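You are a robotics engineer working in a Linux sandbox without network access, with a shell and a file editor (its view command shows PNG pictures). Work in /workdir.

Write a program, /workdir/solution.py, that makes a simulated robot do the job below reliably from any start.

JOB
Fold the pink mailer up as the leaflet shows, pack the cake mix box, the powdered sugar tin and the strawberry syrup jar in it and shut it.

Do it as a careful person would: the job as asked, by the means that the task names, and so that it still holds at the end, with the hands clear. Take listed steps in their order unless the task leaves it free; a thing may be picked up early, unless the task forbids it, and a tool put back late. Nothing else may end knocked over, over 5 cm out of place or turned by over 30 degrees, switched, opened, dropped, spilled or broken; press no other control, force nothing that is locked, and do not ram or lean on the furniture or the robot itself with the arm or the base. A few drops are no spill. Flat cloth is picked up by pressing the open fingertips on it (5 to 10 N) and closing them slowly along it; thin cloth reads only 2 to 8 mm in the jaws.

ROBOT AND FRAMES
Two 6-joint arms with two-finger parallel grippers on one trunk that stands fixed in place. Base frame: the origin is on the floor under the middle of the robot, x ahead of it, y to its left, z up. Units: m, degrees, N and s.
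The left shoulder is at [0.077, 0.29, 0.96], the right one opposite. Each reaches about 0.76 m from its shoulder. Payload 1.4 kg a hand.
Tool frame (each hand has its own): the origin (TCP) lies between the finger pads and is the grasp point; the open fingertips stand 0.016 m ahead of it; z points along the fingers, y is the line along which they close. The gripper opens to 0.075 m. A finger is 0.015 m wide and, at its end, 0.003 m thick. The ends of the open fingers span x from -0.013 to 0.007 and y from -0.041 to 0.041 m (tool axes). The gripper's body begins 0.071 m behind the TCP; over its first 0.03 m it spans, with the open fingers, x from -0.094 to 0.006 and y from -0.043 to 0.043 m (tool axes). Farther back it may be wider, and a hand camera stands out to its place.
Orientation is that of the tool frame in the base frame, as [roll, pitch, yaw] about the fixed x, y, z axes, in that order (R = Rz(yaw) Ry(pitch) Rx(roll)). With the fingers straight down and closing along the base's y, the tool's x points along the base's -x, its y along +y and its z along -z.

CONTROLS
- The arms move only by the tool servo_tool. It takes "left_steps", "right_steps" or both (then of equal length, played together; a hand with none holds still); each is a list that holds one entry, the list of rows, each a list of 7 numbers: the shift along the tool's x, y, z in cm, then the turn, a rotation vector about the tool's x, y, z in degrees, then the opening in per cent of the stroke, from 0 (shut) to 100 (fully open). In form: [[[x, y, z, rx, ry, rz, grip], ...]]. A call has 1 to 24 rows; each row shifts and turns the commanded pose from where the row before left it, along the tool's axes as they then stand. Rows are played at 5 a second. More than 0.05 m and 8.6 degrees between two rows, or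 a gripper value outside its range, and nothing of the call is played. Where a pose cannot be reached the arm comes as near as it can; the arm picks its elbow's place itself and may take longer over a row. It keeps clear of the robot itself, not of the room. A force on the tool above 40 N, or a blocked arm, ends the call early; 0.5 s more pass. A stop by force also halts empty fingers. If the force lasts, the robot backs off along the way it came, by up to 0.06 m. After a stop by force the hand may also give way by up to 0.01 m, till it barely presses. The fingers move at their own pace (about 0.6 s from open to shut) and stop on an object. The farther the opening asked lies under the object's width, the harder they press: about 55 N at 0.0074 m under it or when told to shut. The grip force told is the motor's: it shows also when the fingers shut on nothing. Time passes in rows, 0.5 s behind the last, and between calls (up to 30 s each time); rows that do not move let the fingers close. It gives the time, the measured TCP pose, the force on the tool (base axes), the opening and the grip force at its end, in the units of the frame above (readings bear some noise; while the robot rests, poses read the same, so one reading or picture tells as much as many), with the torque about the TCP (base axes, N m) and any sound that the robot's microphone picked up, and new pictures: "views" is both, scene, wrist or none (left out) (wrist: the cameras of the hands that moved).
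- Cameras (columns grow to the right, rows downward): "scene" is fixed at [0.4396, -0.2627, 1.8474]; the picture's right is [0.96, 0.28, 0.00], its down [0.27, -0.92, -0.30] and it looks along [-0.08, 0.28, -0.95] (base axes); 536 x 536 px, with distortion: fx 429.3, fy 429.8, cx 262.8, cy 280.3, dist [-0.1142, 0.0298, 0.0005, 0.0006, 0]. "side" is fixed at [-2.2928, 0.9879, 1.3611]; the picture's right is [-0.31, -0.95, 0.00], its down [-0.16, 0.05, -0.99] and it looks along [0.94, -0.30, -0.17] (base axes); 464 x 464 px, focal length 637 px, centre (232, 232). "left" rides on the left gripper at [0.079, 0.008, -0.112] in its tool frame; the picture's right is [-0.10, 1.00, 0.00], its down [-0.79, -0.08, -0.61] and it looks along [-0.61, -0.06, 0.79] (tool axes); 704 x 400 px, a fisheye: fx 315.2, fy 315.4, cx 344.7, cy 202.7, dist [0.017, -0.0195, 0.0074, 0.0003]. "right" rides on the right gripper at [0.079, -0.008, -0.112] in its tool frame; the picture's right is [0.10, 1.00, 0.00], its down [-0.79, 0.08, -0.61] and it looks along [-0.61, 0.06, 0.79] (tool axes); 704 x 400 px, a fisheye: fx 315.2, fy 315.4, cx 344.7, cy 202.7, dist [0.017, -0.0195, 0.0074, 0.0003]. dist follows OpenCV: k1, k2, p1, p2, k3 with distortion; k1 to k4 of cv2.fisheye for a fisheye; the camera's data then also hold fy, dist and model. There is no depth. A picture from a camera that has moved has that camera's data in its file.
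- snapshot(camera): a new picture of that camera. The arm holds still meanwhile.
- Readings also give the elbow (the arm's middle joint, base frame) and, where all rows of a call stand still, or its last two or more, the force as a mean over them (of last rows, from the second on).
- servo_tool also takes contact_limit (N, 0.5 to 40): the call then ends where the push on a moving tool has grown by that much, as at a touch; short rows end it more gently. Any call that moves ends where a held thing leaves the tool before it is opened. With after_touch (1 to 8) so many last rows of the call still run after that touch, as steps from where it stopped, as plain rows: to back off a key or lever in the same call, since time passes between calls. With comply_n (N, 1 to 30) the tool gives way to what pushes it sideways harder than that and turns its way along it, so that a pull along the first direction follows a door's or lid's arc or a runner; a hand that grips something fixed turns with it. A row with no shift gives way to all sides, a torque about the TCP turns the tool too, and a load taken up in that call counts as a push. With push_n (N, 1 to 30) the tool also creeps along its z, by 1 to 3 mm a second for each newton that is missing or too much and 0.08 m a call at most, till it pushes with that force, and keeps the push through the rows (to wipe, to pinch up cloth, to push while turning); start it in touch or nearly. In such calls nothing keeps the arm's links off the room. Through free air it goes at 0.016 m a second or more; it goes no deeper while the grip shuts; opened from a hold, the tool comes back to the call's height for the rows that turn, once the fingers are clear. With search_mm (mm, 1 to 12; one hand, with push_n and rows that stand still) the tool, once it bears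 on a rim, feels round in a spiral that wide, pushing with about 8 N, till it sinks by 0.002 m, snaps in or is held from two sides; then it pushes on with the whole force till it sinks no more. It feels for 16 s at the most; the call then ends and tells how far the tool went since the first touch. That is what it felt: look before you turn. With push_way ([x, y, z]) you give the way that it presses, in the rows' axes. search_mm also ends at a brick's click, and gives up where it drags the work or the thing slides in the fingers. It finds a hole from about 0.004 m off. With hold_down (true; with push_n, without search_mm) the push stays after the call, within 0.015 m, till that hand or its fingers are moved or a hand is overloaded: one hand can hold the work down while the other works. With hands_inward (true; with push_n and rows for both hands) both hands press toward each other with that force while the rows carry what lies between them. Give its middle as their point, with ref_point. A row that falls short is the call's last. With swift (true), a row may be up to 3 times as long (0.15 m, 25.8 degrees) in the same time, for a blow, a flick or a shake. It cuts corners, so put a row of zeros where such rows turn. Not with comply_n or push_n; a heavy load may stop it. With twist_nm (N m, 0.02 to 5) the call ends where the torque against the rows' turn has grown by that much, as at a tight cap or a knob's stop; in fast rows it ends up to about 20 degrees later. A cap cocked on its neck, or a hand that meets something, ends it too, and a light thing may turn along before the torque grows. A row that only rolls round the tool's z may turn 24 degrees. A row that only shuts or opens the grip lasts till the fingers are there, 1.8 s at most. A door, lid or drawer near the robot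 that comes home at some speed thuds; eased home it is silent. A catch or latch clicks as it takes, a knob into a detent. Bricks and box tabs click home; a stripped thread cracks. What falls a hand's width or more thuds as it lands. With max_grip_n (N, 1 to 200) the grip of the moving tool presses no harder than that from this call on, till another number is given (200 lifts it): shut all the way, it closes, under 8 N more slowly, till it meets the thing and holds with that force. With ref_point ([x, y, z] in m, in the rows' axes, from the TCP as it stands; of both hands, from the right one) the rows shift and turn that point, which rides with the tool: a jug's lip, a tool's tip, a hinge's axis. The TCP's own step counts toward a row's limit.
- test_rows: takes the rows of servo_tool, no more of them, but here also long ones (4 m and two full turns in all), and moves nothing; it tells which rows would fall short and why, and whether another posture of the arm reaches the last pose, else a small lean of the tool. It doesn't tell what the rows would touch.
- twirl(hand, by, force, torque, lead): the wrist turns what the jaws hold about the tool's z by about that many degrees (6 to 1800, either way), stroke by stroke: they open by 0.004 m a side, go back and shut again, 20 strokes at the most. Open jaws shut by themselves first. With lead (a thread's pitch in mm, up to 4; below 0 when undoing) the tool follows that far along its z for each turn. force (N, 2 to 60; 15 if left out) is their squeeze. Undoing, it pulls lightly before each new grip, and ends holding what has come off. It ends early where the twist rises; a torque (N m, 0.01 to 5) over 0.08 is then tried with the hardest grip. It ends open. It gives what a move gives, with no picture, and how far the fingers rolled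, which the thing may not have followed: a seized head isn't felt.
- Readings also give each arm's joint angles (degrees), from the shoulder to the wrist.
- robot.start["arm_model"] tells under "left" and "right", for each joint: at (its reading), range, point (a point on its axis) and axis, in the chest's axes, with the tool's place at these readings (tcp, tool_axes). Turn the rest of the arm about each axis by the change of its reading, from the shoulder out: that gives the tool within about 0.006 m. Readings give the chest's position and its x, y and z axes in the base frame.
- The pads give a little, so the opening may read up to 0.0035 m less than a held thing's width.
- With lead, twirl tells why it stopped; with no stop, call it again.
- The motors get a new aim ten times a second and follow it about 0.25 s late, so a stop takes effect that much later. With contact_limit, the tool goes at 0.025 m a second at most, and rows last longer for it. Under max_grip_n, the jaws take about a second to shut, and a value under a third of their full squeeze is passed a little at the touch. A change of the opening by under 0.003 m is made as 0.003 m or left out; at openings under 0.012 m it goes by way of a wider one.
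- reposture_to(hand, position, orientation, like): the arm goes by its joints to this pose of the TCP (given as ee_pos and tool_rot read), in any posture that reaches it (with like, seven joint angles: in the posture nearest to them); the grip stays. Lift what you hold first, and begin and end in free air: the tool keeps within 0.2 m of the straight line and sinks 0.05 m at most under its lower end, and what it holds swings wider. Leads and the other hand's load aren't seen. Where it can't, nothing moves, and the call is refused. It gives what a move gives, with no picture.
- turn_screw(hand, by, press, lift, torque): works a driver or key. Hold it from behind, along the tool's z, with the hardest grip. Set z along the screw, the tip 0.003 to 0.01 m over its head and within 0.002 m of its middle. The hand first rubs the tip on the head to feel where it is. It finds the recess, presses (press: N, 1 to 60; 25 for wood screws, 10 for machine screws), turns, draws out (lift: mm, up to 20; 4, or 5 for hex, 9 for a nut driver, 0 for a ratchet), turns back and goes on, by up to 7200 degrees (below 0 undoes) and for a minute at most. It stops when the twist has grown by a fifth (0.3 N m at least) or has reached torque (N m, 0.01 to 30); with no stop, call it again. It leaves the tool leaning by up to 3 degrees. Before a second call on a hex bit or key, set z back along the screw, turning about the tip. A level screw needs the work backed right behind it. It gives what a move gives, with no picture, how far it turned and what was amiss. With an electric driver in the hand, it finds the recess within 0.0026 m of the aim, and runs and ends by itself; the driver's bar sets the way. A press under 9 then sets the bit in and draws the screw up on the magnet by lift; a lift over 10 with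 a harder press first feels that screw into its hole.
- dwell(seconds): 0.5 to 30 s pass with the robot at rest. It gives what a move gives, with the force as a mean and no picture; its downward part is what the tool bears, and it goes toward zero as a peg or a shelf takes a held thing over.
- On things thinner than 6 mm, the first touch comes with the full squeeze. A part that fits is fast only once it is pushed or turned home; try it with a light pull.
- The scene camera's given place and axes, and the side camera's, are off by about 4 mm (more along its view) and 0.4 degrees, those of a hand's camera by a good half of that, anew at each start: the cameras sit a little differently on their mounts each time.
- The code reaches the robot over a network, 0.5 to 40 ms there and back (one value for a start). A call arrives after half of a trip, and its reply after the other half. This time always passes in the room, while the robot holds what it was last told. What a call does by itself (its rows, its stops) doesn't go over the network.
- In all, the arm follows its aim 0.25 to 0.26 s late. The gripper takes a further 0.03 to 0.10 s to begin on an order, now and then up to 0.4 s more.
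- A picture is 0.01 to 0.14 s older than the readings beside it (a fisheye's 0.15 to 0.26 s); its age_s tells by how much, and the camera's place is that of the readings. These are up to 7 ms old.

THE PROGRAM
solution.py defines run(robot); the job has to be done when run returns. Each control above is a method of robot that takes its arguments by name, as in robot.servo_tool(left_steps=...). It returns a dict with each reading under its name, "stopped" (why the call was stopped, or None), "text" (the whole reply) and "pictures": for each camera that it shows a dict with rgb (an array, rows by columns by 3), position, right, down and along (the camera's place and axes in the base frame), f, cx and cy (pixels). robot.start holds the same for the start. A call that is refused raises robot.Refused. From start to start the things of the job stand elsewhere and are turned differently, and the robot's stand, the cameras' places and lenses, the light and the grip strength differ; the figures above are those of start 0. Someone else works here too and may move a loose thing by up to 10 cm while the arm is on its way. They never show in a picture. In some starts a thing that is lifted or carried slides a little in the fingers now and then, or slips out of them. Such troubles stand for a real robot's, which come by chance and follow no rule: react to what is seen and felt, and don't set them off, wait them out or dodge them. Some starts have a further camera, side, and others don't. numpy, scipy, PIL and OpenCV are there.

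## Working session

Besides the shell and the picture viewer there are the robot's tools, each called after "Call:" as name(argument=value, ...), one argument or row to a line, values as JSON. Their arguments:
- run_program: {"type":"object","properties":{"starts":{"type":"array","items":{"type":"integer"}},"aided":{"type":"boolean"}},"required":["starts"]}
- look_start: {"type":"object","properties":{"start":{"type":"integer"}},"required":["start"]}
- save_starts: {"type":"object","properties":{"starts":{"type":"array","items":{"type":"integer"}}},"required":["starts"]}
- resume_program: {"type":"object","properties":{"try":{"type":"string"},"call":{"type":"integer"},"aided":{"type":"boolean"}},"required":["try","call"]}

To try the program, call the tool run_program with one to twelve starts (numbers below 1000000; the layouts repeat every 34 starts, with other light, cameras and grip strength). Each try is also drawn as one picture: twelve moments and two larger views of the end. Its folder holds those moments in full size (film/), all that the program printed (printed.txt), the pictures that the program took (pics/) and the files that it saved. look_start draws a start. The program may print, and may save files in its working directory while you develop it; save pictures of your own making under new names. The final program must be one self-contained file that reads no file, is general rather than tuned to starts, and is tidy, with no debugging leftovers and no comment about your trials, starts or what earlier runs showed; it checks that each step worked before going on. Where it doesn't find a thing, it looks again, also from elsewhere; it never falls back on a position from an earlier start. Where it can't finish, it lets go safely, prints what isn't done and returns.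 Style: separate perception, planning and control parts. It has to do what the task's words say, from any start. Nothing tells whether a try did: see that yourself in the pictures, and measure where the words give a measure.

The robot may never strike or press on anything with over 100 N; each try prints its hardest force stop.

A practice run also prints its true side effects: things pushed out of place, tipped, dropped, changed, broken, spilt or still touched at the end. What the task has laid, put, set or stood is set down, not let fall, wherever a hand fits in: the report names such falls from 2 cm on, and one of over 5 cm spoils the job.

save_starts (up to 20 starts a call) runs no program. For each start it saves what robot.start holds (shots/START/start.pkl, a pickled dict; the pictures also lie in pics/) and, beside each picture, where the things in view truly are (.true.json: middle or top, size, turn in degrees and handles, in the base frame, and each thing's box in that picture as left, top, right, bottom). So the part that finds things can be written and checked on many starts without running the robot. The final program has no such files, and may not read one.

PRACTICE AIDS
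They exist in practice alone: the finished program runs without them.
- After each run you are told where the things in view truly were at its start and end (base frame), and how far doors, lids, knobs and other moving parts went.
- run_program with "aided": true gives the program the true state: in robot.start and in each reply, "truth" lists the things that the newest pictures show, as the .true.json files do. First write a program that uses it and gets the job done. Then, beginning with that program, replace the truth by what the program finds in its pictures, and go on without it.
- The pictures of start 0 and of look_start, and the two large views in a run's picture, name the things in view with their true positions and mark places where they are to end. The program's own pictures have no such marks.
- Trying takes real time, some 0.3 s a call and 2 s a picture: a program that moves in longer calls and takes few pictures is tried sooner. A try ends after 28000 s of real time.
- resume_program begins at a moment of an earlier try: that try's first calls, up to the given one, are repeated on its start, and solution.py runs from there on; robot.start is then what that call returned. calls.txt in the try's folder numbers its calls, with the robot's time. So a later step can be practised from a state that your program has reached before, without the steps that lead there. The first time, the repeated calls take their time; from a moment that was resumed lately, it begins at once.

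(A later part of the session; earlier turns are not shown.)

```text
truly, at the end (base frame, m): pink mailer middle [0.372, 0.096, 0.741], turned -87.0 degrees; cake mix box middle [0.375, 0.127, 0.757], turned -176.0 degrees; pink mailer inside top [0.376, 0.096, 0.743], turned -87.0 degrees; powdered sugar tin middle [0.401, 0.062, 0.757], turned 172.0 degrees; strawberry syrup jar middle [0.345, 0.059, 0.764], turned -177.0 degrees; pink mailer left wall top middle [0.367, 0.201, 0.814], turned to 93.6 degrees (shut 90.0, open 0.0); pink mailer left front ear middle [0.331, 0.2, 0.777], turned to 89.6 degrees (shut 90.0, open 0.0); pink mailer left outer wall middle [0.367, 0.205, 0.778], turned to 89.6 degrees (shut 90.0, open 0.0); pink mailer left lid wing middle [0.368, 0.193, 0.785], turned to 90.9 degrees (shut 90.0, open 0.0); pink mailer left inner wall middle [0.367, 0.198, 0.778], turned to 85.8 degrees (shut 90.0, open 0.0); pink mailer left back ear middle [0.403, 0.203, 0.776], turned to 89.6 degrees (shut 90.0, open 0.0); dish towel middle [0.094, 0.657, 0.769], its own corners [[0.218, 0.674, 0.741], [0.069, 0.629, 0.741], [-0.003, 0.54, 0.747], [0.17, 0.721, 0.786]], 16% lying open; pink mailer lid middle [0.373, 0.096, 0.812], turned to 91.0 degrees (shut 90.0, open 0.0); pink mailer front wall middle [0.305, 0.093, 0.778], turned to 89.3 degrees (shut 90.0, open 0.0); pink mailer tuck flap middle [0.308, 0.093, 0.777], turned to 88.7 degrees (shut 90.0, open 0.0); pink mailer back wall middle [0.438, 0.099, 0.778], turned to 91.0 degrees (shut 90.0, open 0.0)
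truly, parts that move: pink mailer front wall turns from 90 (shut) to 0 (open) degrees: 0 at the start, 0 to 155.2 on the way, 89.3 at the end; pink mailer left front ear turns from 90 (shut) to 0 (open) degrees: -0 at the start, -43.7 to 172 on the way, 89.6 at the end; pink mailer left outer wall turns from 90 (shut) to 0 (open) degrees: 0 at the start, 0 to 90.4 on the way, 89.6 at the end; pink mailer left wall top turns from 90 (shut) to 0 (open) degrees: 0 at the start, -0.5 to 98.2 on the way, 93.6 at the end; pink mailer right front ear turns from 90 (shut) to 0 (open) degrees: -0 at the start, -43.7 to 172 on the way, 89.6 at the end; pink mailer left inner wall turns from 90 (shut) to 0 (open) degrees: 0 at the start, 0 to 107.4 on the way, 85.8 at the end; pink mailer back wall turns from 90 (shut) to 0 (open) degrees: -0 at the start, -0.1 to 92 on the way, 91 at the end; pink mailer left back ear turns from 90 (shut) to 0 (open) degrees: 0 at the start, 0 to 165.6 on the way, 89.6 at the end
48 s: done with finding the things
77 s: done with creasing a side, pinch_lift
108 s: done with creasing a side, pinch_lift
197 s: done with raising the front wall, pinch_lift, scoop
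247 s: done with folding a back ear in, pinch_lift, scoop
299 s: done with folding a back ear in, pinch_lift, scoop
331 s: done with folding a front ear in, front_ear
360 s: done with folding a front ear in, front_ear
413 s: done with raising the back wall, carry, crank, tilt_back
459 s: done with rolling a side in, roll
546 s: done with rolling a side in, take_over, carry, back_ear, roll
611 s: done with packing the goods, transfer, adjust
676 s: done with packing the goods, transfer, transfer
719 s: done with packing the goods, transfer
781 s: done with folding a wing, wing
825 s: done with folding a wing, wing
908 s: done with shutting the lid, shut
908 s: done with putting the board back

start 303: the program ran to its end; ended at 1058 s after 1025 calls; force stops 0; side effects: none; picture: runs/097_start303/film.png
truly, at the start (base frame, m): pink mailer middle [0.301, 0.093, 0.741], turned -24.0 degrees; cake mix box middle [0.675, -0.232, 0.766], turned -126.0 degrees; pink mailer inside top [0.303, 0.097, 0.743], turned -24.0 degrees; powdered sugar tin middle [0.614, -0.164, 0.766], turned -141.0 degrees; strawberry syrup jar middle [0.531, -0.135, 0.773], turned -129.0 degrees; pink mailer back wall middle [0.343, 0.187, 0.741], turned to -0.0 degrees (shut 90.0, open 0.0); pink mailer front wall middle [0.259, -0.001, 0.741], turned to 0.0 degrees (shut 90.0, open 0.0); pink mailer right front ear middle [0.383, -0.055, 0.741], turned to -0.0 degrees (shut 90.0, open 0.0); pink mailer right outer wall middle [0.433, 0.034, 0.741], turned to 0.0 degrees (shut 90.0, open 0.0); pink mailer left outer wall middle [0.168, 0.152, 0.741], turned to 0.0 degrees (shut 90.0, open 0.0); pink mailer right back ear middle [0.466, 0.131, 0.741], turned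 to 0.0 degrees (shut 90.0, open 0.0); pink mailer left back ear middle [0.219, 0.241, 0.741], turned to 0.0 degrees (shut 90.0, open 0.0); pink mailer right wall top middle [0.47, 0.018, 0.741], turned to 0.0 degrees (shut 90.0, open 0.0); pink mailer lid middle [0.384, 0.28, 0.741], turned to 0.0 degrees (shut 90.0, open 0.0); pink mailer left front ear middle [0.136, 0.055, 0.741], turned to -0.0 degrees (shut 90.0, open 0.0); pink mailer left wall top middle [0.132, 0.168, 0.741], turned to 0.0 degrees (shut 90.0, open 0.0)
truly, at the end (base frame, m): pink mailer middle [0.379, 0.062, 0.741], turned -89.0 degrees; cake mix box middle [0.381, 0.093, 0.757], turned -179.0 degrees; pink mailer inside top [0.383, 0.062, 0.743], turned -89.0 degrees; powdered sugar tin middle [0.407, 0.031, 0.757], turned -91.0 degrees; strawberry syrup jar middle [0.347, 0.026, 0.764], turned -179.0 degrees; pink mailer left wall top middle [0.378, 0.167, 0.815], turned to 80.8 degrees (shut 90.0, open 0.0); pink mailer left front ear middle [0.341, 0.167, 0.777], turned to 89.6 degrees (shut 90.0, open 0.0); pink mailer left outer wall middle [0.378, 0.171, 0.778], turned to 89.7 degrees (shut 90.0, open 0.0); pink mailer left inner wall middle [0.378, 0.163, 0.78], turned to 98.5 degrees (shut 90.0, open 0.0); pink mailer left lid wing middle [0.379, 0.158, 0.785], turned to 91.9 degrees (shut 90.0, open 0.0); pink mailer left back ear middle [0.414, 0.168, 0.776], turned to 89.6 degrees (shut 90.0, open 0.0); pink mailer lid middle [0.379, 0.062, 0.812], turned to 91.0 degrees (shut 90.0, open 0.0); pink mailer front wall middle [0.312, 0.061, 0.778], turned to 89.3 degrees (shut 90.0, open 0.0); pink mailer tuck flap middle [0.315, 0.061, 0.777], turned to 88.7 degrees (shut 90.0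, open 0.0); pink mailer right wall top middle [0.38, -0.043, 0.815], turned to 90.3 degrees (shut 90.0, open 0.0); pink mailer right front ear middle [0.343, -0.043, 0.777], turned to 89.6 degrees (shut 90.0, open 0.0)
truly, parts that move: pink mailer back wall turns from 90 (shut) to 0 (open) degrees: -0 at the start, -0.1 to 92 on the way, 91 at the end; pink mailer front wall turns from 90 (shut) to 0 (open) degrees: 0 at the start, 0 to 156.3 on the way, 89.3 at the end; pink mailer right front ear turns from 90 (shut) to 0 (open) degrees: -0 at the start, -47.2 to 162.9 on the way, 89.6 at the end; pink mailer right outer wall turns from 90 (shut) to 0 (open) degrees: 0 at the start, 0 to 90.4 on the way, 89.6 at the end; pink mailer left outer wall turns from 90 (shut) to 0 (open) degrees: 0 at the start, 0 to 90.4 on the way, 89.7 at the end; pink mailer right back ear turns from 90 (shut) to 0 (open) degrees: 0 at the start, 0 to 164.7 on the way, 89.6 at the end; pink mailer left back ear turns from 90 (shut) to 0 (open) degrees: 0 at the start, 0 to 166.1 on the way, 89.6 at the end; pink mailer right wall top turns from 90 (shut) to 0 (open) degrees: 0 at the start, -0.2 to 93.9 on the way, 90.3 at the end
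54 s: done with finding the things
155 s: done with creasing a side, shove, drag, drag, drag, pinch_lift
185 s: done with creasing a side, pinch_lift
273 s: done with raising the front wall, pinch_lift, scoop
332 s: done with folding a back ear in, pinch_lift, scoop
386 s: done with folding a back ear in, pinch_lift, scoop
422 s: done with folding a front ear in, front_ear
493 s: done with folding a front ear in, carry, carry, front_ear
523 s: done with raising the back wall, crank, tilt_back
528 s: roll broke off: a pose could not be reached
609 s: done with rolling a side in, roll, roll
717 s: done with rolling a side in, take_over, carry, back_ear, roll
752 s: done with packing the goods, transfer
799 s: done with packing the goods, transfer
872 s: done with packing the goods, transfer, transfer
924 s: done with folding a wing, wing
962 s: done with folding a wing, wing
1030 s: done with shutting the lid, shut
1055 s: done with putting the board back, shove

start 304: the program ran to its end; ended at 1035 s after 941 calls; force stops 0; side effects: none; picture: runs/097_start304/film.png
truly, at the start (base frame, m): pink mailer middle [0.288, 0.105, 0.741], turned -74.0 degrees; cake mix box middle [0.575, -0.118, 0.766], turned 70.0 degrees; pink mailer inside top [0.291, 0.106, 0.743], turned -74.0 degrees; powdered sugar tin middle [0.652, -0.166, 0.766], turned 55.0 degrees; strawberry syrup jar middle [0.74, -0.171, 0.773], turned 67.0 degrees; pink mailer front wall middle [0.189, 0.077, 0.741], turned to 0.0 degrees (shut 90.0, open 0.0); pink mailer right outer wall middle [0.327, -0.034, 0.741], turned to 0.0 degrees (shut 90.0, open 0.0); pink mailer right front ear middle [0.226, -0.052, 0.741], turned to -0.0 degrees (shut 90.0, open 0.0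); pink mailer back wall middle [0.387, 0.133, 0.741], turned to -0.0 degrees (shut 90.0, open 0.0); pink mailer left front ear middle [0.153, 0.208, 0.741], turned to -0.0 degrees (shut 90.0, open 0.0); pink mailer left outer wall middle [0.248, 0.245, 0.741], turned to 0.0 degrees (shut 90.0, open 0.0); pink mailer right wall top middle [0.338, -0.073, 0.741], turned to 0.0 degrees (shut 90.0, open 0.0); pink mailer right back ear middle [0.422, 0.003, 0.741], turned to 0.0 degrees (shut 90.0, open 0.0); pink mailer left wall top middle [0.237, 0.283, 0.741], turned to 0.0 degrees (shut 90.0, open 0.0); pink mailer left back ear middle [0.349, 0.263, 0.741], turned to 0.0 degrees (shut 90.0, open 0.0); pink mailer right inner wall middle [0.348, -0.11, 0.741], turned to 0.0 degrees (shut 90.0, open 0.0)
truly, at the end (base frame, m): pink mailer middle [0.371, 0.071, 0.741], turned -89.0 degrees; cake mix box middle [0.378, 0.104, 0.757], turned 3.0 degrees; pink mailer inside top [0.375, 0.071, 0.743], turned -89.0 degrees; powdered sugar tin middle [0.408, 0.035, 0.757], turned 69.0 degrees; strawberry syrup jar middle [0.354, 0.032, 0.764], turned 47.0 degrees; pink mailer left wall top middle [0.369, 0.176, 0.814], turned to 93.1 degrees (shut 90.0, open 0.0); pink mailer left front ear middle [0.332, 0.175, 0.777], turned to 89.6 degrees (shut 90.0, open 0.0); pink mailer left lid wing middle [0.367, 0.168, 0.795], turned to 89.8 degrees (shut 90.0, open 0.0); pink mailer left outer wall middle [0.369, 0.179, 0.778], turned to 89.6 degrees (shut 90.0, open 0.0); pink mailer left inner wall middle [0.369, 0.172, 0.778], turned to 86.4 degrees (shut 90.0, open 0.0); pink mailer tuck flap middle [0.307, 0.07, 0.797], turned to 96.1 degrees (shut 90.0, open 0.0);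 pink mailer lid middle [0.372, 0.071, 0.822], turned to 82.6 degrees (shut 90.0, open 0.0); pink mailer front wall middle [0.304, 0.07, 0.778], turned to 89.3 degrees (shut 90.0, open 0.0); dish towel middle [0.059, 0.692, 0.769], its own corners [[0.183, 0.71, 0.741], [0.034, 0.664, 0.741], [-0.039, 0.575, 0.747], [0.134, 0.756, 0.786]], 16% lying open; pink mailer right wall top middle [0.372, -0.034, 0.815], turned to 79.4 degrees (shut 90.0, open 0.0); pink mailer right front ear middle [0.336, -0.035, 0.777], turned to 89.6 degrees (shut 90.0, open 0.0)
truly, parts that move: pink mailer front wall turns from 90 (shut) to 0 (open) degrees: 0 at the start, 0 to 158.5 on the way, 89.3 at the end; pink mailer right outer wall turns from 90 (shut) to 0 (open) degrees: 0 at the start, 0 to 90.4 on the way, 89.7 at the end; pink mailer right front ear turns from 90 (shut) to 0 (open) degrees: -0 at the start, -56.1 to 161.4 on the way, 89.6 at the end; pink mailer back wall turns from 90 (shut) to 0 (open) degrees: -0 at the start, -0.1 to 92 on the way, 90.6 at the end; pink mailer left front ear turns from 90 (shut) to 0 (open) degrees: -0 at the start, -56.1 to 169.4 on the way, 89.6 at the end; pink mailer left outer wall turns from 90 (shut) to 0 (open) degrees: 0 at the start, 0 to 90.3 on the way, 89.6 at the end; pink mailer right wall top turns from 90 (shut) to 0 (open) degrees: 0 at the start, -0.2 to 82.5 on the way, 79.4 at the end; pink mailer right back ear turns from 90 (shut) to 0 (open) degrees: 0 at the start, 0 to 171.7 on the way, 89.6 at the end
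51 s: done with finding the things
85 s: done with creasing a side, pinch_lift
113 s: done with creasing a side, pinch_lift
223 s: done with raising the front wall, drag, pinch_lift, scoop
280 s: done with folding a back ear in, pinch_lift, scoop
334 s: done with folding a back ear in, pinch_lift, scoop
410 s: done with folding a front ear in, carry, front_ear
439 s: done with folding a front ear in, front_ear
495 s: done with raising the back wall, carry, crank, tilt_back
543 s: done with rolling a side in, roll
637 s: done with rolling a side in, take_over, back_ear, roll
707 s: done with packing the goods, transfer, transfer
747 s: done with packing the goods, transfer
808 s: done with packing the goods, transfer, transfer
851 s: done with folding a wing, wing
923 s: done with folding a wing, carry, wing
1018 s: done with shutting the lid, shut
1018 s: done with putting the board back

start 305: the program ran to its end; ended at 1140 s after 1158 calls; force stops 0; side effects: none; picture: runs/097_start305/film.png
truly, at the start (base frame, m): pink mailer middle [0.324, 0.165, 0.741], turned -49.0 degrees; cake mix box middle [0.753, -0.171, 0.766], turned -124.0 degrees; pink mailer inside top [0.327, 0.167, 0.743], turned -49.0 degrees; powdered sugar tin middle [0.691, -0.104, 0.766], turned -139.0 degrees; strawberry syrup jar middle [0.607, -0.078, 0.773], turned -127.0 degrees; pink mailer front wall middle [0.247, 0.097, 0.741], turned to 0.0 degrees (shut 90.0, open 0.0); pink mailer back wall middle [0.402, 0.233, 0.741], turned to -0.0 degrees (shut 90.0, open 0.0); pink mailer right outer wall middle [0.42, 0.056, 0.741], turned to 0.0 degrees (shut 90.0, open 0.0); pink mailer right front ear middle [0.337, -0.004, 0.741], turned to -0.0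 degrees (shut 90.0, open 0.0); pink mailer left outer wall middle [0.229, 0.274, 0.741], turned to 0.0 degrees (shut 90.0, open 0.0); pink mailer left front ear middle [0.159, 0.199, 0.741], turned to -0.0 degrees (shut 90.0, open 0.0); pink mailer right wall top middle [0.446, 0.026, 0.741], turned to 0.0 degrees (shut 90.0, open 0.0); pink mailer right back ear middle [0.49, 0.13, 0.741], turned to 0.0 degrees (shut 90.0, open 0.0); pink mailer left wall top middle [0.203, 0.304, 0.741], turned to 0.0 degrees (shut 90.0, open 0.0); pink mailer left back ear middle [0.312, 0.333, 0.741], turned to 0.0 degrees (shut 90.0, open 0.0); pink mailer right inner wall middle [0.472, -0.004, 0.741], turned to 0.0 degrees (shut 90.0, open 0.0)
truly, at the end (base frame, m): pink mailer middle [0.383, 0.079, 0.741], turned -90.0 degrees; cake mix box middle [0.385, 0.11, 0.757], turned 180.0 degrees; pink mailer inside top [0.387, 0.078, 0.743], turned -90.0 degrees; powdered sugar tin middle [0.408, 0.044, 0.757], turned -131.0 degrees; strawberry syrup jar middle [0.348, 0.042, 0.764], turned -159.0 degrees; pink mailer left wall top middle [0.384, 0.184, 0.814], turned to 93.6 degrees (shut 90.0, open 0.0); pink mailer left front ear middle [0.347, 0.184, 0.777], turned to 89.6 degrees (shut 90.0, open 0.0); pink mailer left outer wall middle [0.384, 0.187, 0.778], turned to 89.6 degrees (shut 90.0, open 0.0); pink mailer left lid wing middle [0.385, 0.175, 0.785], turned to 90.4 degrees (shut 90.0, open 0.0); pink mailer left inner wall middle [0.384, 0.18, 0.778], turned to 85.9 degrees (shut 90.0, open 0.0); pink mailer left back ear middle [0.42, 0.183, 0.776], turned to 89.6 degrees (shut 90.0, open 0.0); pink mailer lid middle [0.384, 0.079, 0.812], turned to 91.0 degrees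 (shut 90.0, open 0.0); pink mailer front wall middle [0.316, 0.079, 0.778], turned to 89.3 degrees (shut 90.0, open 0.0); pink mailer tuck flap middle [0.319, 0.079, 0.777], turned to 88.7 degrees (shut 90.0, open 0.0); pink mailer back wall middle [0.449, 0.078, 0.778], turned to 91.0 degrees (shut 90.0, open 0.0); dish towel middle [0.094, 0.727, 0.769], its own corners [[0.218, 0.745, 0.741], [0.069, 0.699, 0.741], [-0.003, 0.611, 0.747], [0.17, 0.791, 0.786]], 16% lying open
truly, parts that move: pink mailer front wall turns from 90 (shut) to 0 (open) degrees: 0 at the start, 0 to 155.4 on the way, 89.3 at the end; pink mailer back wall turns from 90 (shut) to 0 (open) degrees: -0 at the start, -0 to 92 on the way, 91 at the end; pink mailer right outer wall turns from 90 (shut) to 0 (open) degrees: 0 at the start, 0 to 90.4 on the way, 89.7 at the end; pink mailer right front ear turns from 90 (shut) to 0 (open) degrees: -0 at the start, -47.4 to 172 on the way, 89.6 at the end; pink mailer left outer wall turns from 90 (shut) to 0 (open) degrees: 0 at the start, 0 to 90.4 on the way, 89.6 at the end; pink mailer left front ear turns from 90 (shut) to 0 (open) degrees: -0 at the start, -51.3 to 171.1 on the way, 89.6 at the end; pink mailer right wall top turns from 90 (shut) to 0 (open) degrees: 0 at the start, -3.1 to 97.8 on the way, 80.4 at the end; pink mailer right back ear turns from 90 (shut) to 0 (open) degrees: 0 at the start, 0 to 172 on the way, 89.6 at the end
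57 s: done with finding the things
181 s: done with creasing a side, drag, drag, pinch_lift, pinch_lift
210 s: done with creasing a side, pinch_lift
335 s: done with raising the front wall, drag, pinch_lift, pinch_lift, scoop
389 s: done with folding a back ear in, pinch_lift, scoop
457 s: done with folding a back ear in, pinch_lift, carry, scoop
531 s: done with folding a front ear in, carry, front_ear
563 s: done with folding a front ear in, front_ear
594 s: done with raising the back wall, crank, tilt_back
650 s: done with rolling a side in, roll
737 s: done with rolling a side in, take_over, carry, back_ear, roll
802 s: done with packing the goods, transfer, transfer
867 s: done with packing the goods, transfer, transfer
968 s: done with packing the goods, shove, transfer, transfer
1014 s: done with folding a wing, wing
1051 s: done with folding a wing, wing
1114 s: done with shutting the lid, shut
1137 s: done with putting the board back, shove

start 306: the program ran to its end; ended at 1137 s after 1075 calls; force stops 0; side effects: none; picture: runs/097_start306/film.png
truly, at the start (base frame, m): pink mailer middle [0.259, 0.184, 0.741], turned -20.0 degrees; cake mix box middle [0.602, -0.23, 0.766], turned -155.0 degrees; pink mailer inside top [0.26, 0.188, 0.743], turned -20.0 degrees; powdered sugar tin middle [0.583, -0.141, 0.766], turned -170.0 degrees; strawberry syrup jar middle [0.524, -0.075, 0.773], turned -158.0 degrees; pink mailer front wall middle [0.224, 0.088, 0.741], turned to 0.0 degrees (shut 90.0, open 0.0); pink mailer right outer wall middle [0.395, 0.134, 0.741], turned to 0.0 degrees (shut 90.0, open 0.0); pink mailer back wall middle [0.295, 0.281, 0.741], turned to -0.0 degrees (shut 90.0, open 0.0); pink mailer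 right front ear middle [0.351, 0.042, 0.741], turned to -0.0 degrees (shut 90.0, open 0.0); pink mailer right back ear middle [0.421, 0.233, 0.741], turned to 0.0 degrees (shut 90.0, open 0.0); pink mailer right wall top middle [0.433, 0.12, 0.741], turned to 0.0 degrees (shut 90.0, open 0.0); pink mailer left outer wall middle [0.123, 0.234, 0.741], turned to 0.0 degrees (shut 90.0, open 0.0); pink mailer right inner wall middle [0.469, 0.107, 0.741], turned to 0.0 degrees (shut 90.0, open 0.0); pink mailer left back ear middle [0.167, 0.326, 0.741], turned to 0.0 degrees (shut 90.0, open 0.0); pink mailer lid middle [0.329, 0.376, 0.741], turned to 0.0 degrees (shut 90.0, open 0.0); pink mailer right lid wing middle [0.447, 0.334, 0.741], turned to 0.0 degrees (shut 90.0, open 0.0)
truly, at the end (base frame, m): pink mailer middle [0.382, 0.082, 0.741], turned -90.0 degrees; cake mix box middle [0.384, 0.117, 0.757], turned -179.0 degrees; pink mailer inside top [0.386, 0.082, 0.743], turned -90.0 degrees; powdered sugar tin middle [0.412, 0.05, 0.757], turned 171.0 degrees; strawberry syrup jar middle [0.351, 0.045, 0.764], turned -177.0 degrees; pink mailer left wall top middle [0.382, 0.187, 0.815], turned to 87.0 degrees (shut 90.0, open 0.0); pink mailer left outer wall middle [0.382, 0.19, 0.778], turned to 89.6 degrees (shut 90.0, open 0.0); pink mailer left lid wing middle [0.383, 0.179, 0.785], turned to 89.9 degrees (shut 90.0, open 0.0); pink mailer left inner wall middle [0.382, 0.183, 0.779], turned to 92.4 degrees (shut 90.0, open 0.0); pink mailer left back ear middle [0.418, 0.187, 0.776], turned to 89.6 degrees (shut 90.0, open 0.0); mailer leaflet middle [0.578, 0.512, 0.873], turned -51.0 degrees; pink mailer lid middle [0.382, 0.082, 0.812], turned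 to 91.0 degrees (shut 90.0, open 0.0); pink mailer front wall middle [0.315, 0.082, 0.778], turned to 89.3 degrees (shut 90.0, open 0.0); pink mailer tuck flap middle [0.318, 0.082, 0.777], turned to 88.7 degrees (shut 90.0, open 0.0); pink mailer back wall middle [0.448, 0.082, 0.778], turned to 91.0 degrees (shut 90.0, open 0.0); pink mailer right wall top middle [0.382, -0.023, 0.814], turned to 93.1 degrees (shut 90.0, open 0.0)
truly, parts that move: pink mailer front wall turns from 90 (shut) to 0 (open) degrees: 0 at the start, 0 to 151.4 on the way, 89.3 at the end; pink mailer right outer wall turns from 90 (shut) to 0 (open) degrees: 0 at the start, 0 to 90.4 on the way, 89.6 at the end; pink mailer back wall turns from 90 (shut) to 0 (open) degrees: -0 at the start, -0.1 to 92 on the way, 91 at the end; pink mailer right front ear turns from 90 (shut) to 0 (open) degrees: -0 at the start, -33.2 to 172 on the way, 89.6 at the end; pink mailer right back ear turns from 90 (shut) to 0 (open) degrees: 0 at the start, 0 to 167.8 on the way, 89.6 at the end; pink mailer right wall top turns from 90 (shut) to 0 (open) degrees: 0 at the start, -1.7 to 98 on the way, 93.1 at the end; pink mailer left outer wall turns from 90 (shut) to 0 (open) degrees: 0 at the start, 0 to 90.3 on the way, 89.6 at the end; pink mailer right inner wall turns from 90 (shut) to 0 (open) degrees: 0 at the start, 0 to 100.5 on the way, 86.4 at the end
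51 s: done with finding the things
212 s: done with creasing a side, shove, drag, drag, drag, drag, pinch_lift
256 s: done with creasing a side, pinch_lift
395 s: done with raising the front wall, drag, drag, drag, pinch_lift, scoop
469 s: done with folding a back ear in, carry, pinch_lift, scoop
516 s: done with folding a back ear in, pinch_lift, scoop
549 s: done with folding a front ear in, front_ear
575 s: done with folding a front ear in, front_ear
632 s: done with raising the back wall, carry, crank, tilt_back
678 s: done with rolling a side in, roll
763 s: done with rolling a side in, take_over, carry, back_ear, roll
802 s: done with packing the goods, transfer
836 s: done with packing the goods, transfer
874 s: done with packing the goods, transfer
914 s: done with folding a wing, wing
980 s: done with folding a wing, carry, wing
1100 s: done with shutting the lid, carry, shut
1133 s: done with putting the board back, shove

start 307: the program ran to its end; ended at 966 s after 941 calls; force stops 0; side effects: none; picture: runs/097_start307/film.png
truly, at the start (base frame, m): pink mailer middle [0.374, 0.224, 0.741], turned -109.0 degrees; cake mix box middle [0.476, -0.15, 0.766], turned 13.0 degrees; pink mailer inside top [0.378, 0.223, 0.743], turned -109.0 degrees; powdered sugar tin middle [0.477, -0.242, 0.766], turned -2.0 degrees; strawberry syrup jar middle [0.522, -0.318, 0.773], turned 10.0 degrees; pink mailer right outer wall middle [0.327, 0.087, 0.741], turned to 0.0 degrees (shut 90.0, open 0.0); pink mailer back wall middle [0.472, 0.191, 0.741], turned to -0.0 degrees (shut 90.0, open 0.0); pink mailer front wall middle [0.277, 0.257, 0.741], turned to 0.0 degrees (shut 90.0, open 0.0); small goods board middle [0.491,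 -0.234, 0.746], turned 10.0 degrees; pink mailer right back ear middle [0.427, 0.063, 0.741], turned to 0.0 degrees (shut 90.0, open 0.0); pink mailer right wall top middle [0.314, 0.049, 0.741], turned to 0.0 degrees (shut 90.0, open 0.0); pink mailer right front ear middle [0.234, 0.129, 0.741], turned to -0.0 degrees (shut 90.0, open 0.0); pink mailer right inner wall middle [0.302, 0.012, 0.741], turned to 0.0 degrees (shut 90.0, open 0.0); pink mailer left outer wall middle [0.421, 0.361, 0.741], turned to 0.0 degrees (shut 90.0, open 0.0); pink mailer lid middle [0.567, 0.158, 0.741], turned to 0.0 degrees (shut 90.0, open 0.0); pink mailer left back ear middle [0.514, 0.319, 0.741], turned to 0.0 degrees (shut 90.0, open 0.0)
truly, at the end (base frame, m): pink mailer middle [0.381, 0.088, 0.741], turned -86.0 degrees; cake mix box middle [0.385, 0.121, 0.757], turned 6.0 degrees; pink mailer inside top [0.385, 0.088, 0.743], turned -86.0 degrees; powdered sugar tin middle [0.416, 0.054, 0.757], turned 70.0 degrees; strawberry syrup jar middle [0.356, 0.051, 0.764], turned 121.0 degrees; pink mailer left wall top middle [0.373, 0.193, 0.815], turned to 80.6 degrees (shut 90.0, open 0.0); pink mailer left front ear middle [0.337, 0.19, 0.777], turned to 89.6 degrees (shut 90.0, open 0.0); pink mailer left outer wall middle [0.373, 0.196, 0.778], turned to 89.7 degrees (shut 90.0, open 0.0); pink mailer left inner wall middle [0.374, 0.189, 0.78], turned to 98.8 degrees (shut 90.0, open 0.0); pink mailer left lid wing middle [0.374, 0.185, 0.785], turned to 90.8 degrees (shut 90.0, open 0.0); pink mailer left back ear middle [0.409, 0.195, 0.776], turned to 89.6 degrees (shut 90.0, open 0.0); pink mailer lid middle [0.381, 0.088, 0.812], turned to 91.0 degrees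 (shut 90.0, open 0.0); small goods board middle [0.491, -0.234, 0.746], turned 10.0 degrees; pink mailer front wall middle [0.314, 0.083, 0.778], turned to 89.3 degrees (shut 90.0, open 0.0); pink mailer tuck flap middle [0.317, 0.084, 0.777], turned to 88.7 degrees (shut 90.0, open 0.0); pink mailer back wall middle [0.446, 0.093, 0.778], turned to 91.0 degrees (shut 90.0, open 0.0)
truly, parts that move: pink mailer right outer wall turns from 90 (shut) to 0 (open) degrees: 0 at the start, 0 to 90.4 on the way, 89.7 at the end; pink mailer back wall turns from 90 (shut) to 0 (open) degrees: -0 at the start, -0.2 to 92.1 on the way, 91 at the end; pink mailer front wall turns from 90 (shut) to 0 (open) degrees: 0 at the start, 0 to 155.7 on the way, 89.3 at the end; pink mailer right back ear turns from 90 (shut) to 0 (open) degrees: 0 at the start, 0 to 158.8 on the way, 89.6 at the end; pink mailer right wall top turns from 90 (shut) to 0 (open) degrees: 0 at the start, -0.3 to 98.3 on the way, 79.9 at the end; pink mailer right front ear turns from 90 (shut) to 0 (open) degrees: -0 at the start, -45.3 to 172 on the way, 89.6 at the end; pink mailer right inner wall turns from 90 (shut) to 0 (open) degrees: 0 at the start, 0 to 110 on the way, 99.4 at the end; pink mailer left outer wall turns from 90 (shut) to 0 (open) degrees: 0 at the start, 0 to 90.4 on the way, 89.7 at the end
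50 s: done with finding the things
82 s: done with creasing a side, pinch_lift
114 s: done with creasing a side, pinch_lift
196 s: done with raising the front wall, pinch_lift, scoop
279 s: done with folding a back ear in, carry, pinch_lift, scoop
332 s: done with folding a back ear in, pinch_lift, scoop
392 s: done with folding a front ear in, carry, front_ear
422 s: done with folding a front ear in, front_ear
455 s: done with raising the back wall, crank, tilt_back
511 s: done with rolling a side in, roll
616 s: done with rolling a side in, take_over, carry, back_ear, roll
694 s: done with packing the goods, transfer, transfer
732 s: done with packing the goods, transfer
778 s: done with packing the goods, transfer
823 s: done with folding a wing, wing
875 s: done with folding a wing, wing
956 s: done with shutting the lid, shut
956 s: done with putting the board back

start 308: the program ran to its end; ended at 1079 s after 1079 calls; force stops 1, the hardest at 42 N; side effects: none; picture: runs/097_start308/film.png
truly, at the start (base frame, m): pink mailer middle [0.382, 0.114, 0.741], turned -51.0 degrees; cake mix box middle [0.739, -0.197, 0.766], turned -159.0 degrees; pink mailer inside top [0.386, 0.117, 0.743], turned -51.0 degrees; powdered sugar tin middle [0.726, -0.107, 0.766], turned -174.0 degrees; strawberry syrup jar middle [0.672, -0.037, 0.773], turned -162.0 degrees; pink mailer front wall middle [0.302, 0.05, 0.741], turned to 0.0 degrees (shut 90.0, open 0.0); pink mailer left front ear middle [0.218, 0.156, 0.741], turned to -0.0 degrees (shut 90.0, open 0.0); pink mailer left outer wall middle [0.291, 0.227, 0.741], turned to 0.0 degrees (shut 90.0, open 0.0); pink mailer left wall top middle [0.266, 0.258, 0.741], turned to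 0.0 degrees (shut 90.0, open 0.0); pink mailer back wall middle [0.463, 0.179, 0.741], turned to -0.0 degrees (shut 90.0, open 0.0); pink mailer left back ear middle [0.377, 0.283, 0.741], turned to 0.0 degrees (shut 90.0, open 0.0); pink mailer left inner wall middle [0.242, 0.289, 0.741], turned to 0.0 degrees (shut 90.0, open 0.0); pink mailer right front ear middle [0.388, -0.055, 0.741], turned to -0.0 degrees (shut 90.0, open 0.0); pink mailer right outer wall middle [0.473, 0.002, 0.741], turned to 0.0 degrees (shut 90.0, open 0.0); pink mailer right back ear middle [0.546, 0.073, 0.741], turned to 0.0 degrees (shut 90.0, open 0.0); pink mailer right wall top middle [0.498, -0.029, 0.741], turned to 0.0 degrees (shut 90.0, open 0.0)
truly, at the end (base frame, m): pink mailer middle [0.399, 0.089, 0.741], turned -87.0 degrees; cake mix box middle [0.398, 0.127, 0.757], turned -177.0 degrees; pink mailer inside top [0.403, 0.09, 0.743], turned -87.0 degrees; powdered sugar tin middle [0.43, 0.058, 0.757], turned 152.0 degrees; strawberry syrup jar middle [0.371, 0.049, 0.764], turned -138.0 degrees; pink mailer left wall top middle [0.394, 0.194, 0.814], turned to 93.3 degrees (shut 90.0, open 0.0); pink mailer left front ear middle [0.358, 0.193, 0.777], turned to 89.6 degrees (shut 90.0, open 0.0); pink mailer left outer wall middle [0.394, 0.198, 0.778], turned to 89.6 degrees (shut 90.0, open 0.0); pink mailer left lid wing middle [0.395, 0.186, 0.785], turned to 89.8 degrees (shut 90.0, open 0.0); pink mailer left inner wall middle [0.395, 0.191, 0.778], turned to 86.1 degrees (shut 90.0, open 0.0); pink mailer lid middle [0.399, 0.089, 0.812], turned to 91.0 degrees (shut 90.0, open 0.0); pink mailer front wall middle [0.332, 0.086, 0.778], turned to 89.3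 degrees (shut 90.0, open 0.0); pink mailer tuck flap middle [0.335, 0.086, 0.777], turned to 88.7 degrees (shut 90.0, open 0.0); pink mailer back wall middle [0.465, 0.092, 0.778], turned to 91.0 degrees (shut 90.0, open 0.0); dish towel middle [0.094, 0.727, 0.769], its own corners [[0.218, 0.745, 0.741], [0.069, 0.699, 0.741], [-0.003, 0.611, 0.747], [0.17, 0.791, 0.786]], 16% lying open
truly, parts that move: pink mailer front wall turns from 90 (shut) to 0 (open) degrees: 0 at the start, 0 to 154.2 on the way, 89.3 at the end; pink mailer left front ear turns from 90 (shut) to 0 (open) degrees: -0 at the start, -43.2 to 165.1 on the way, 89.6 at the end; pink mailer left outer wall turns from 90 (shut) to 0 (open) degrees: 0 at the start, 0 to 90.3 on the way, 89.6 at the end; pink mailer left wall top turns from 90 (shut) to 0 (open) degrees: 0 at the start, -0.4 to 98.1 on the way, 93.3 at the end; pink mailer back wall turns from 90 (shut) to 0 (open) degrees: -0 at the start, -0 to 92 on the way, 91 at the end; pink mailer left back ear turns from 90 (shut) to 0 (open) degrees: 0 at the start, 0 to 161.8 on the way, 89.6 at the end; pink mailer left inner wall turns from 90 (shut) to 0 (open) degrees: 0 at the start, 0 to 107.9 on the way, 86.1 at the end; pink mailer right front ear turns from 90 (shut) to 0 (open) degrees: -0 at the start, -43.2 to 172 on the way, 89.6 at the end
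54 s: done with finding the things
82 s: done with creasing a side, pinch_lift
111 s: done with creasing a side, pinch_lift
194 s: done with raising the front wall, pinch_lift, scoop
265 s: done with folding a back ear in, carry, pinch_lift, scoop
311 s: done with folding a back ear in, pinch_lift, scoop
344 s: done with folding a front ear in, front_ear
373 s: done with folding a front ear in, front_ear
415 s: done with raising the back wall, crank, tilt_back, tilt_back, tilt_back
454 s: roll broke off: stopped in row 11 (right hand): the force on the tool passed its limit at 42 N (the readings are from after the stop); the commanded pose is now the measured one
457 s: done with rolling a side in, roll
550 s: done with rolling a side in, take_over, carry, back_ear, roll
597 s: transfer broke off: the jaws missed the jar
641 s: done with packing the goods, transfer, transfer, transfer
657 s: transfer broke off: a finger came down on the cake
727 s: transfer broke off: stopped in row 5 (left hand): the held thing left the tool; the commanded pose is now the measured one
773 s: done with packing the goods, transfer, transfer, transfer, transfer
785 s: transfer broke off: a finger came down on the tin
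845 s: done with packing the goods, transfer, shove, transfer
904 s: done with folding a wing, wing
954 s: done with folding a wing, wing
1046 s: done with shutting the lid, shut
1076 s: done with putting the board back, shove

start 309: the program ran to its end; ended at 1038 s after 967 calls; force stops 0; side effects: none; picture: runs/097_start309/film.png
truly, at the start (base frame, m): pink mailer middle [0.352, 0.011, 0.741], turned -45.0 degrees; cake mix box middle [0.658, -0.267, 0.766], turned 175.0 degrees; pink mailer inside top [0.354, 0.014, 0.743], turned -45.0 degrees; powdered sugar tin middle [0.686, -0.18, 0.766], turned 160.0 degrees; strawberry syrup jar middle [0.668, -0.094, 0.773], turned 172.0 degrees; pink mailer left outer wall middle [0.249, 0.113, 0.741], turned to 0.0 degrees (shut 90.0, open 0.0); pink mailer left front ear middle [0.184, 0.034, 0.741], turned to -0.0 degrees (shut 90.0, open 0.0); pink mailer left wall top middle [0.221, 0.141, 0.741], turned to 0.0 degrees (shut 90.0, open 0.0); pink mailer front wall middle [0.279, -0.062, 0.741], turned to 0.0 degrees (shut 90.0, open 0.0); pink mailer left inner wall middle [0.193, 0.169, 0.741], turned to 0.0 degrees (shut 90.0, open 0.0); pink mailer left back ear middle [0.328, 0.178, 0.741], turned to 0.0 degrees (shut 90.0, open 0.0); pink mailer back wall middle [0.424, 0.084, 0.741], turned to -0.0 degrees (shut 90.0, open 0.0); pink mailer right front ear middle [0.376, -0.156, 0.741], turned to -0.0 degrees (shut 90.0, open 0.0); pink mailer left lid wing middle [0.408, 0.244, 0.741], turned to 0.0 degrees (shut 90.0, open 0.0); pink mailer right outer wall middle [0.454, -0.091, 0.741], turned to 0.0 degrees (shut 90.0, open 0.0); pink mailer lid middle [0.496,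 0.156, 0.741], turned to -0.0 degrees (shut 90.0, open 0.0)
truly, at the end (base frame, m): pink mailer middle [0.379, 0.095, 0.741], turned -90.0 degrees; cake mix box middle [0.383, 0.128, 0.757], turned -180.0 degrees; pink mailer inside top [0.383, 0.095, 0.743], turned -90.0 degrees; powdered sugar tin middle [0.411, 0.059, 0.757], turned 129.0 degrees; strawberry syrup jar middle [0.351, 0.057, 0.764], turned -124.0 degrees; pink mailer left wall top middle [0.379, 0.2, 0.815], turned to 89.5 degrees (shut 90.0, open 0.0); pink mailer left front ear middle [0.342, 0.2, 0.777], turned to 89.6 degrees (shut 90.0, open 0.0); pink mailer left outer wall middle [0.379, 0.204, 0.778], turned to 89.6 degrees (shut 90.0, open 0.0); pink mailer left lid wing middle [0.38, 0.192, 0.785], turned to 90.1 degrees (shut 90.0, open 0.0); pink mailer left inner wall middle [0.379, 0.197, 0.779], turned to 90.0 degrees (shut 90.0, open 0.0); pink mailer left back ear middle [0.415, 0.201, 0.776], turned to 89.6 degrees (shut 90.0, open 0.0); dish towel middle [0.094, 0.657, 0.769], its own corners [[0.218, 0.674, 0.741], [0.069, 0.629, 0.741], [-0.003, 0.54, 0.747], [0.17, 0.721, 0.786]], 16% lying open; pink mailer lid middle [0.38, 0.095, 0.812], turned to 91.0 degrees (shut 90.0, open 0.0); pink mailer front wall middle [0.312, 0.095, 0.778], turned to 89.3 degrees (shut 90.0, open 0.0); pink mailer tuck flap middle [0.315, 0.095, 0.777], turned to 88.7 degrees (shut 90.0, open 0.0); pink mailer back wall middle [0.445, 0.096, 0.778], turned to 91.0 degrees (shut 90.0, open 0.0)
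truly, parts that move: pink mailer left outer wall turns from 90 (shut) to 0 (open) degrees: 0 at the start, 0 to 90.4 on the way, 89.6 at the end; pink mailer left front ear turns from 90 (shut) to 0 (open) degrees: -0 at the start, -43.1 to 171.9 on the way, 89.6 at the end; pink mailer left wall top turns from 90 (shut) to 0 (open) degrees: 0 at the start, -0.5 to 98.5 on the way, 89.5 at the end; pink mailer front wall turns from 90 (shut) to 0 (open) degrees: 0 at the start, 0 to 154.8 on the way, 89.3 at the end; pink mailer left inner wall turns from 90 (shut) to 0 (open) degrees: 0 at the start, 0 to 110 on the way, 90 at the end; pink mailer left back ear turns from 90 (shut) to 0 (open) degrees: 0 at the start, 0 to 168.9 on the way, 89.6 at the end; pink mailer back wall turns from 90 (shut) to 0 (open) degrees: -0 at the start, -0.1 to 92 on the way, 91 at the end; pink mailer right front ear turns from 90 (shut) to 0 (open) degrees: -0 at the start, -43.1 to 172 on the way, 89.6 at the end
49 s: done with finding the things
92 s: done with creasing a side, drag, pinch_lift
120 s: done with creasing a side, pinch_lift
200 s: done with raising the front wall, pinch_lift, scoop
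257 s: done with folding a back ear in, pinch_lift, scoop
310 s: done with folding a back ear in, pinch_lift, scoop
413 s: done with folding a front ear in, carry, carry, carry, front_ear
440 s: done with folding a front ear in, front_ear
473 s: done with raising the back wall, crank, tilt_back
520 s: done with rolling a side in, roll
639 s: done with rolling a side in, take_over, carry, back_ear, roll
682 s: done with packing the goods, transfer
728 s: done with packing the goods, transfer
744 s: transfer broke off: a finger came down on the jar
824 s: done with packing the goods, transfer, transfer, transfer
879 s: done with folding a wing, wing
934 s: done with folding a wing, wing
1027 s: done with shutting the lid, carry, shut
1027 s: done with putting the board back

start 310: the program ran to its end; ended at 961 s after 947 calls; force stops 0; side effects: none; picture: runs/097_start310/film.png
truly, at the start (base frame, m): pink mailer middle [0.375, 0.139, 0.741], turned -79.0 degrees; cake mix box middle [0.644, -0.194, 0.766], turned -167.0 degrees; pink mailer inside top [0.379, 0.14, 0.743], turned -79.0 degrees; powdered sugar tin middle [0.644, -0.102, 0.766], turned 178.0 degrees; strawberry syrup jar middle [0.6, -0.026, 0.773], turned -170.0 degrees; pink mailer right front ear middle [0.302, -0.014, 0.741], turned to -0.0 degrees (shut 90.0, open 0.0); pink mailer right inner wall middle [0.419, -0.081, 0.741], turned to 0.0 degrees (shut 90.0, open 0.0); pink mailer right wall top middle [0.411, -0.042, 0.741], turned to 0.0 degrees (shut 90.0, open 0.0); pink mailer right outer wall middle [0.403, -0.003, 0.741], turned to 0.0 degrees (shut 90.0, open 0.0); pink mailer front wall middle [0.274, 0.119, 0.741], turned to 0.0 degrees (shut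 90.0, open 0.0); pink mailer left front ear middle [0.249, 0.251, 0.741], turned to -0.0 degrees (shut 90.0, open 0.0); pink mailer left outer wall middle [0.346, 0.281, 0.741], turned to 0.0 degrees (shut 90.0, open 0.0); pink mailer left wall top middle [0.339, 0.32, 0.741], turned to 0.0 degrees (shut 90.0, open 0.0); pink mailer back wall middle [0.476, 0.159, 0.741], turned to -0.0 degrees (shut 90.0, open 0.0); pink mailer right back ear middle [0.501, 0.026, 0.741], turned to 0.0 degrees (shut 90.0, open 0.0); pink mailer left back ear middle [0.448, 0.291, 0.741], turned to 0.0 degrees (shut 90.0, open 0.0)
truly, at the end (base frame, m): pink mailer middle [0.381, 0.023, 0.741], turned -88.0 degrees; cake mix box middle [0.378, 0.059, 0.757], turned -177.0 degrees; pink mailer inside top [0.385, 0.024, 0.743], turned -88.0 degrees; powdered sugar tin middle [0.409, -0.009, 0.757], turned 147.0 degrees; strawberry syrup jar middle [0.35, -0.016, 0.764], turned 118.0 degrees; pink mailer left wall top middle [0.377, 0.129, 0.815], turned to 83.5 degrees (shut 90.0, open 0.0); pink mailer left outer wall middle [0.377, 0.132, 0.778], turned to 89.7 degrees (shut 90.0, open 0.0); pink mailer left inner wall middle [0.377, 0.125, 0.779], turned to 95.9 degrees (shut 90.0, open 0.0); pink mailer left lid wing middle [0.378, 0.121, 0.785], turned to 89.2 degrees (shut 90.0, open 0.0); mailer leaflet middle [0.564, 0.532, 0.873], turned -34.0 degrees; pink mailer left back ear middle [0.413, 0.13, 0.776], turned to 89.6 degrees (shut 90.0, open 0.0); pink mailer right wall top middle [0.386, -0.082, 0.815], turned to 84.9 degrees (shut 90.0, open 0.0); pink mailer right front ear middle [0.349, -0.083, 0.777], turned to 89.6 degrees (shut 90.0, open 0.0); pink mailer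 right outer wall middle [0.386, -0.085, 0.778], turned to 89.7 degrees (shut 90.0, open 0.0); pink mailer right inner wall middle [0.386, -0.078, 0.779], turned to 94.5 degrees (shut 90.0, open 0.0); pink mailer right lid wing middle [0.386, -0.073, 0.785], turned to 91.1 degrees (shut 90.0, open 0.0)
truly, parts that move: pink mailer right front ear turns from 90 (shut) to 0 (open) degrees: -0 at the start, -60.2 to 172 on the way, 89.6 at the end; pink mailer right inner wall turns from 90 (shut) to 0 (open) degrees: 0 at the start, 0 to 110.3 on the way, 94.5 at the end; pink mailer right wall top turns from 90 (shut) to 0 (open) degrees: 0 at the start, -3.1 to 98.1 on the way, 84.9 at the end; pink mailer right outer wall turns from 90 (shut) to 0 (open) degrees: 0 at the start, 0 to 90.3 on the way, 89.7 at the end; pink mailer front wall turns from 90 (shut) to 0 (open) degrees: 0 at the start, 0 to 158.4 on the way, 89.3 at the end; pink mailer left front ear turns from 90 (shut) to 0 (open) degrees: -0 at the start, -60.2 to 172 on the way, 89.6 at the end; pink mailer left outer wall turns from 90 (shut) to 0 (open) degrees: 0 at the start, 0 to 90.4 on the way, 89.7 at the end; pink mailer left wall top turns from 90 (shut) to 0 (open) degrees: 0 at the start, -0.2 to 98.2 on the way, 83.5 at the end
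50 s: done with finding the things
83 s: done with creasing a side, pinch_lift
110 s: done with creasing a side, pinch_lift
187 s: done with raising the front wall, pinch_lift, scoop
261 s: done with folding a back ear in, carry, pinch_lift, scoop
314 s: done with folding a back ear in, pinch_lift, scoop
385 s: done with folding a front ear in, carry, front_ear
411 s: done with folding a front ear in, front_ear
441 s: done with raising the back wall, crank, tilt_back
495 s: done with rolling a side in, roll
588 s: done with rolling a side in, take_over, carry, carry, back_ear, roll
615 s: transfer broke off: the jaws missed the cake
659 s: done with packing the goods, transfer, transfer
739 s: done with packing the goods, transfer, transfer
784 s: done with packing the goods, transfer
833 s: done with folding a wing, wing
880 s: done with folding a wing, wing
949 s: done with shutting the lid, shut
949 s: done with putting the board back

start 311: the program ran to its end; ended at 1090 s after 1114 calls; force stops 0; side effects: none; picture: runs/097_start311/film.png
truly, at the start (base frame, m): pink mailer middle [0.359, 0.242, 0.741], turned -13.0 degrees; cake mix box middle [0.599, -0.016, 0.766], turned 28.0 degrees; pink mailer inside top [0.36, 0.246, 0.743], turned -13.0 degrees; powdered sugar tin middle [0.624, -0.103, 0.766], turned 13.0 degrees; strawberry syrup jar middle [0.686, -0.166, 0.773], turned 25.0 degrees; pink mailer front wall middle [0.335, 0.142, 0.741], turned to 0.0 degrees (shut 90.0, open 0.0); pink mailer left front ear middle [0.204, 0.174, 0.741], turned to -0.0 degrees (shut 90.0, open 0.0); pink mailer left outer wall middle [0.218, 0.275, 0.741], turned to 0.0 degrees (shut 90.0, open 0.0); pink mailer left wall top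 middle [0.179, 0.284, 0.741], turned to 0.0 degrees (shut 90.0, open 0.0); pink mailer right front ear middle [0.467, 0.112, 0.741], turned to -0.0 degrees (shut 90.0, open 0.0); pink mailer left inner wall middle [0.141, 0.293, 0.741], turned to 0.0 degrees (shut 90.0, open 0.0); pink mailer back wall middle [0.382, 0.342, 0.741], turned to -0.0 degrees (shut 90.0, open 0.0); pink mailer right outer wall middle [0.5, 0.209, 0.741], turned to 0.0 degrees (shut 90.0, open 0.0); pink mailer left back ear middle [0.25, 0.372, 0.741], turned to 0.0 degrees (shut 90.0, open 0.0); pink mailer right wall top middle [0.539, 0.2, 0.741], turned to 0.0 degrees (shut 90.0, open 0.0); pink mailer right back ear middle [0.513, 0.31, 0.741], turned to 0.0 degrees (shut 90.0, open 0.0)
truly, at the end (base frame, m): pink mailer middle [0.382, 0.123, 0.741], turned -89.0 degrees; cake mix box middle [0.384, 0.157, 0.757], turned 2.0 degrees; pink mailer inside top [0.386, 0.123, 0.743], turned -89.0 degrees; powdered sugar tin middle [0.413, 0.091, 0.757], turned 10.0 degrees; strawberry syrup jar middle [0.352, 0.083, 0.764], turned 82.0 degrees; pink mailer left wall top middle [0.38, 0.228, 0.815], turned to 77.9 degrees (shut 90.0, open 0.0); pink mailer left front ear middle [0.344, 0.227, 0.777], turned to 89.6 degrees (shut 90.0, open 0.0); pink mailer left outer wall middle [0.38, 0.231, 0.778], turned to 89.7 degrees (shut 90.0, open 0.0); pink mailer left lid wing middle [0.381, 0.219, 0.785], turned to 91.8 degrees (shut 90.0, open 0.0); pink mailer left inner wall middle [0.38, 0.224, 0.78], turned to 101.5 degrees (shut 90.0, open 0.0); pink mailer left back ear middle [0.416, 0.228, 0.776], turned to 89.6 degrees (shut 90.0, open 0.0); pink mailer lid middle [0.382, 0.123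, 0.812], turned to 91.0 degrees (shut 90.0, open 0.0); pink mailer front wall middle [0.315, 0.121, 0.778], turned to 89.3 degrees (shut 90.0, open 0.0); pink mailer tuck flap middle [0.318, 0.121, 0.777], turned to 88.7 degrees (shut 90.0, open 0.0); pink mailer back wall middle [0.448, 0.124, 0.778], turned to 91.0 degrees (shut 90.0, open 0.0); pink mailer right wall top middle [0.384, 0.017, 0.815], turned to 79.0 degrees (shut 90.0, open 0.0)
truly, parts that move: pink mailer front wall turns from 90 (shut) to 0 (open) degrees: 0 at the start, 0 to 157.8 on the way, 89.3 at the end; pink mailer left front ear turns from 90 (shut) to 0 (open) degrees: -0 at the start, -64.1 to 166.2 on the way, 89.6 at the end; pink mailer left outer wall turns from 90 (shut) to 0 (open) degrees: 0 at the start, 0 to 90.4 on the way, 89.7 at the end; pink mailer left wall top turns from 90 (shut) to 0 (open) degrees: 0 at the start, -0.7 to 80.4 on the way, 77.9 at the end; pink mailer right front ear turns from 90 (shut) to 0 (open) degrees: -0 at the start, -64.1 to 172 on the way, 89.6 at the end; pink mailer left inner wall turns from 90 (shut) to 0 (open) degrees: 0 at the start, 0 to 123.2 on the way, 101.5 at the end; pink mailer back wall turns from 90 (shut) to 0 (open) degrees: -0 at the start, -0.4 to 92 on the way, 91 at the end; pink mailer right outer wall turns from 90 (shut) to 0 (open) degrees: 0 at the start, -0.1 to 90.4 on the way, 89.7 at the end
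50 s: done with finding the things
190 s: done with creasing a side, drag, drag, drag, drag, drag, pinch_lift
217 s: done with creasing a side, pinch_lift
337 s: done with raising the front wall, drag, drag, pinch_lift, scoop
411 s: done with folding a back ear in, carry, pinch_lift, scoop
465 s: done with folding a back ear in, pinch_lift, scoop
523 s: done with folding a front ear in, carry, front_ear
553 s: done with folding a front ear in, front_ear
586 s: done with raising the back wall, crank, tilt_back
640 s: done with rolling a side in, roll
721 s: done with rolling a side in, take_over, back_ear, roll
791 s: done with packing the goods, transfer, transfer
851 s: done with packing the goods, transfer, transfer
915 s: done with packing the goods, transfer, transfer
943 s: done with folding a wing, wing
1006 s: done with folding a wing, carry, carry, wing
1073 s: done with shutting the lid, shut
1073 s: done with putting the board back
```

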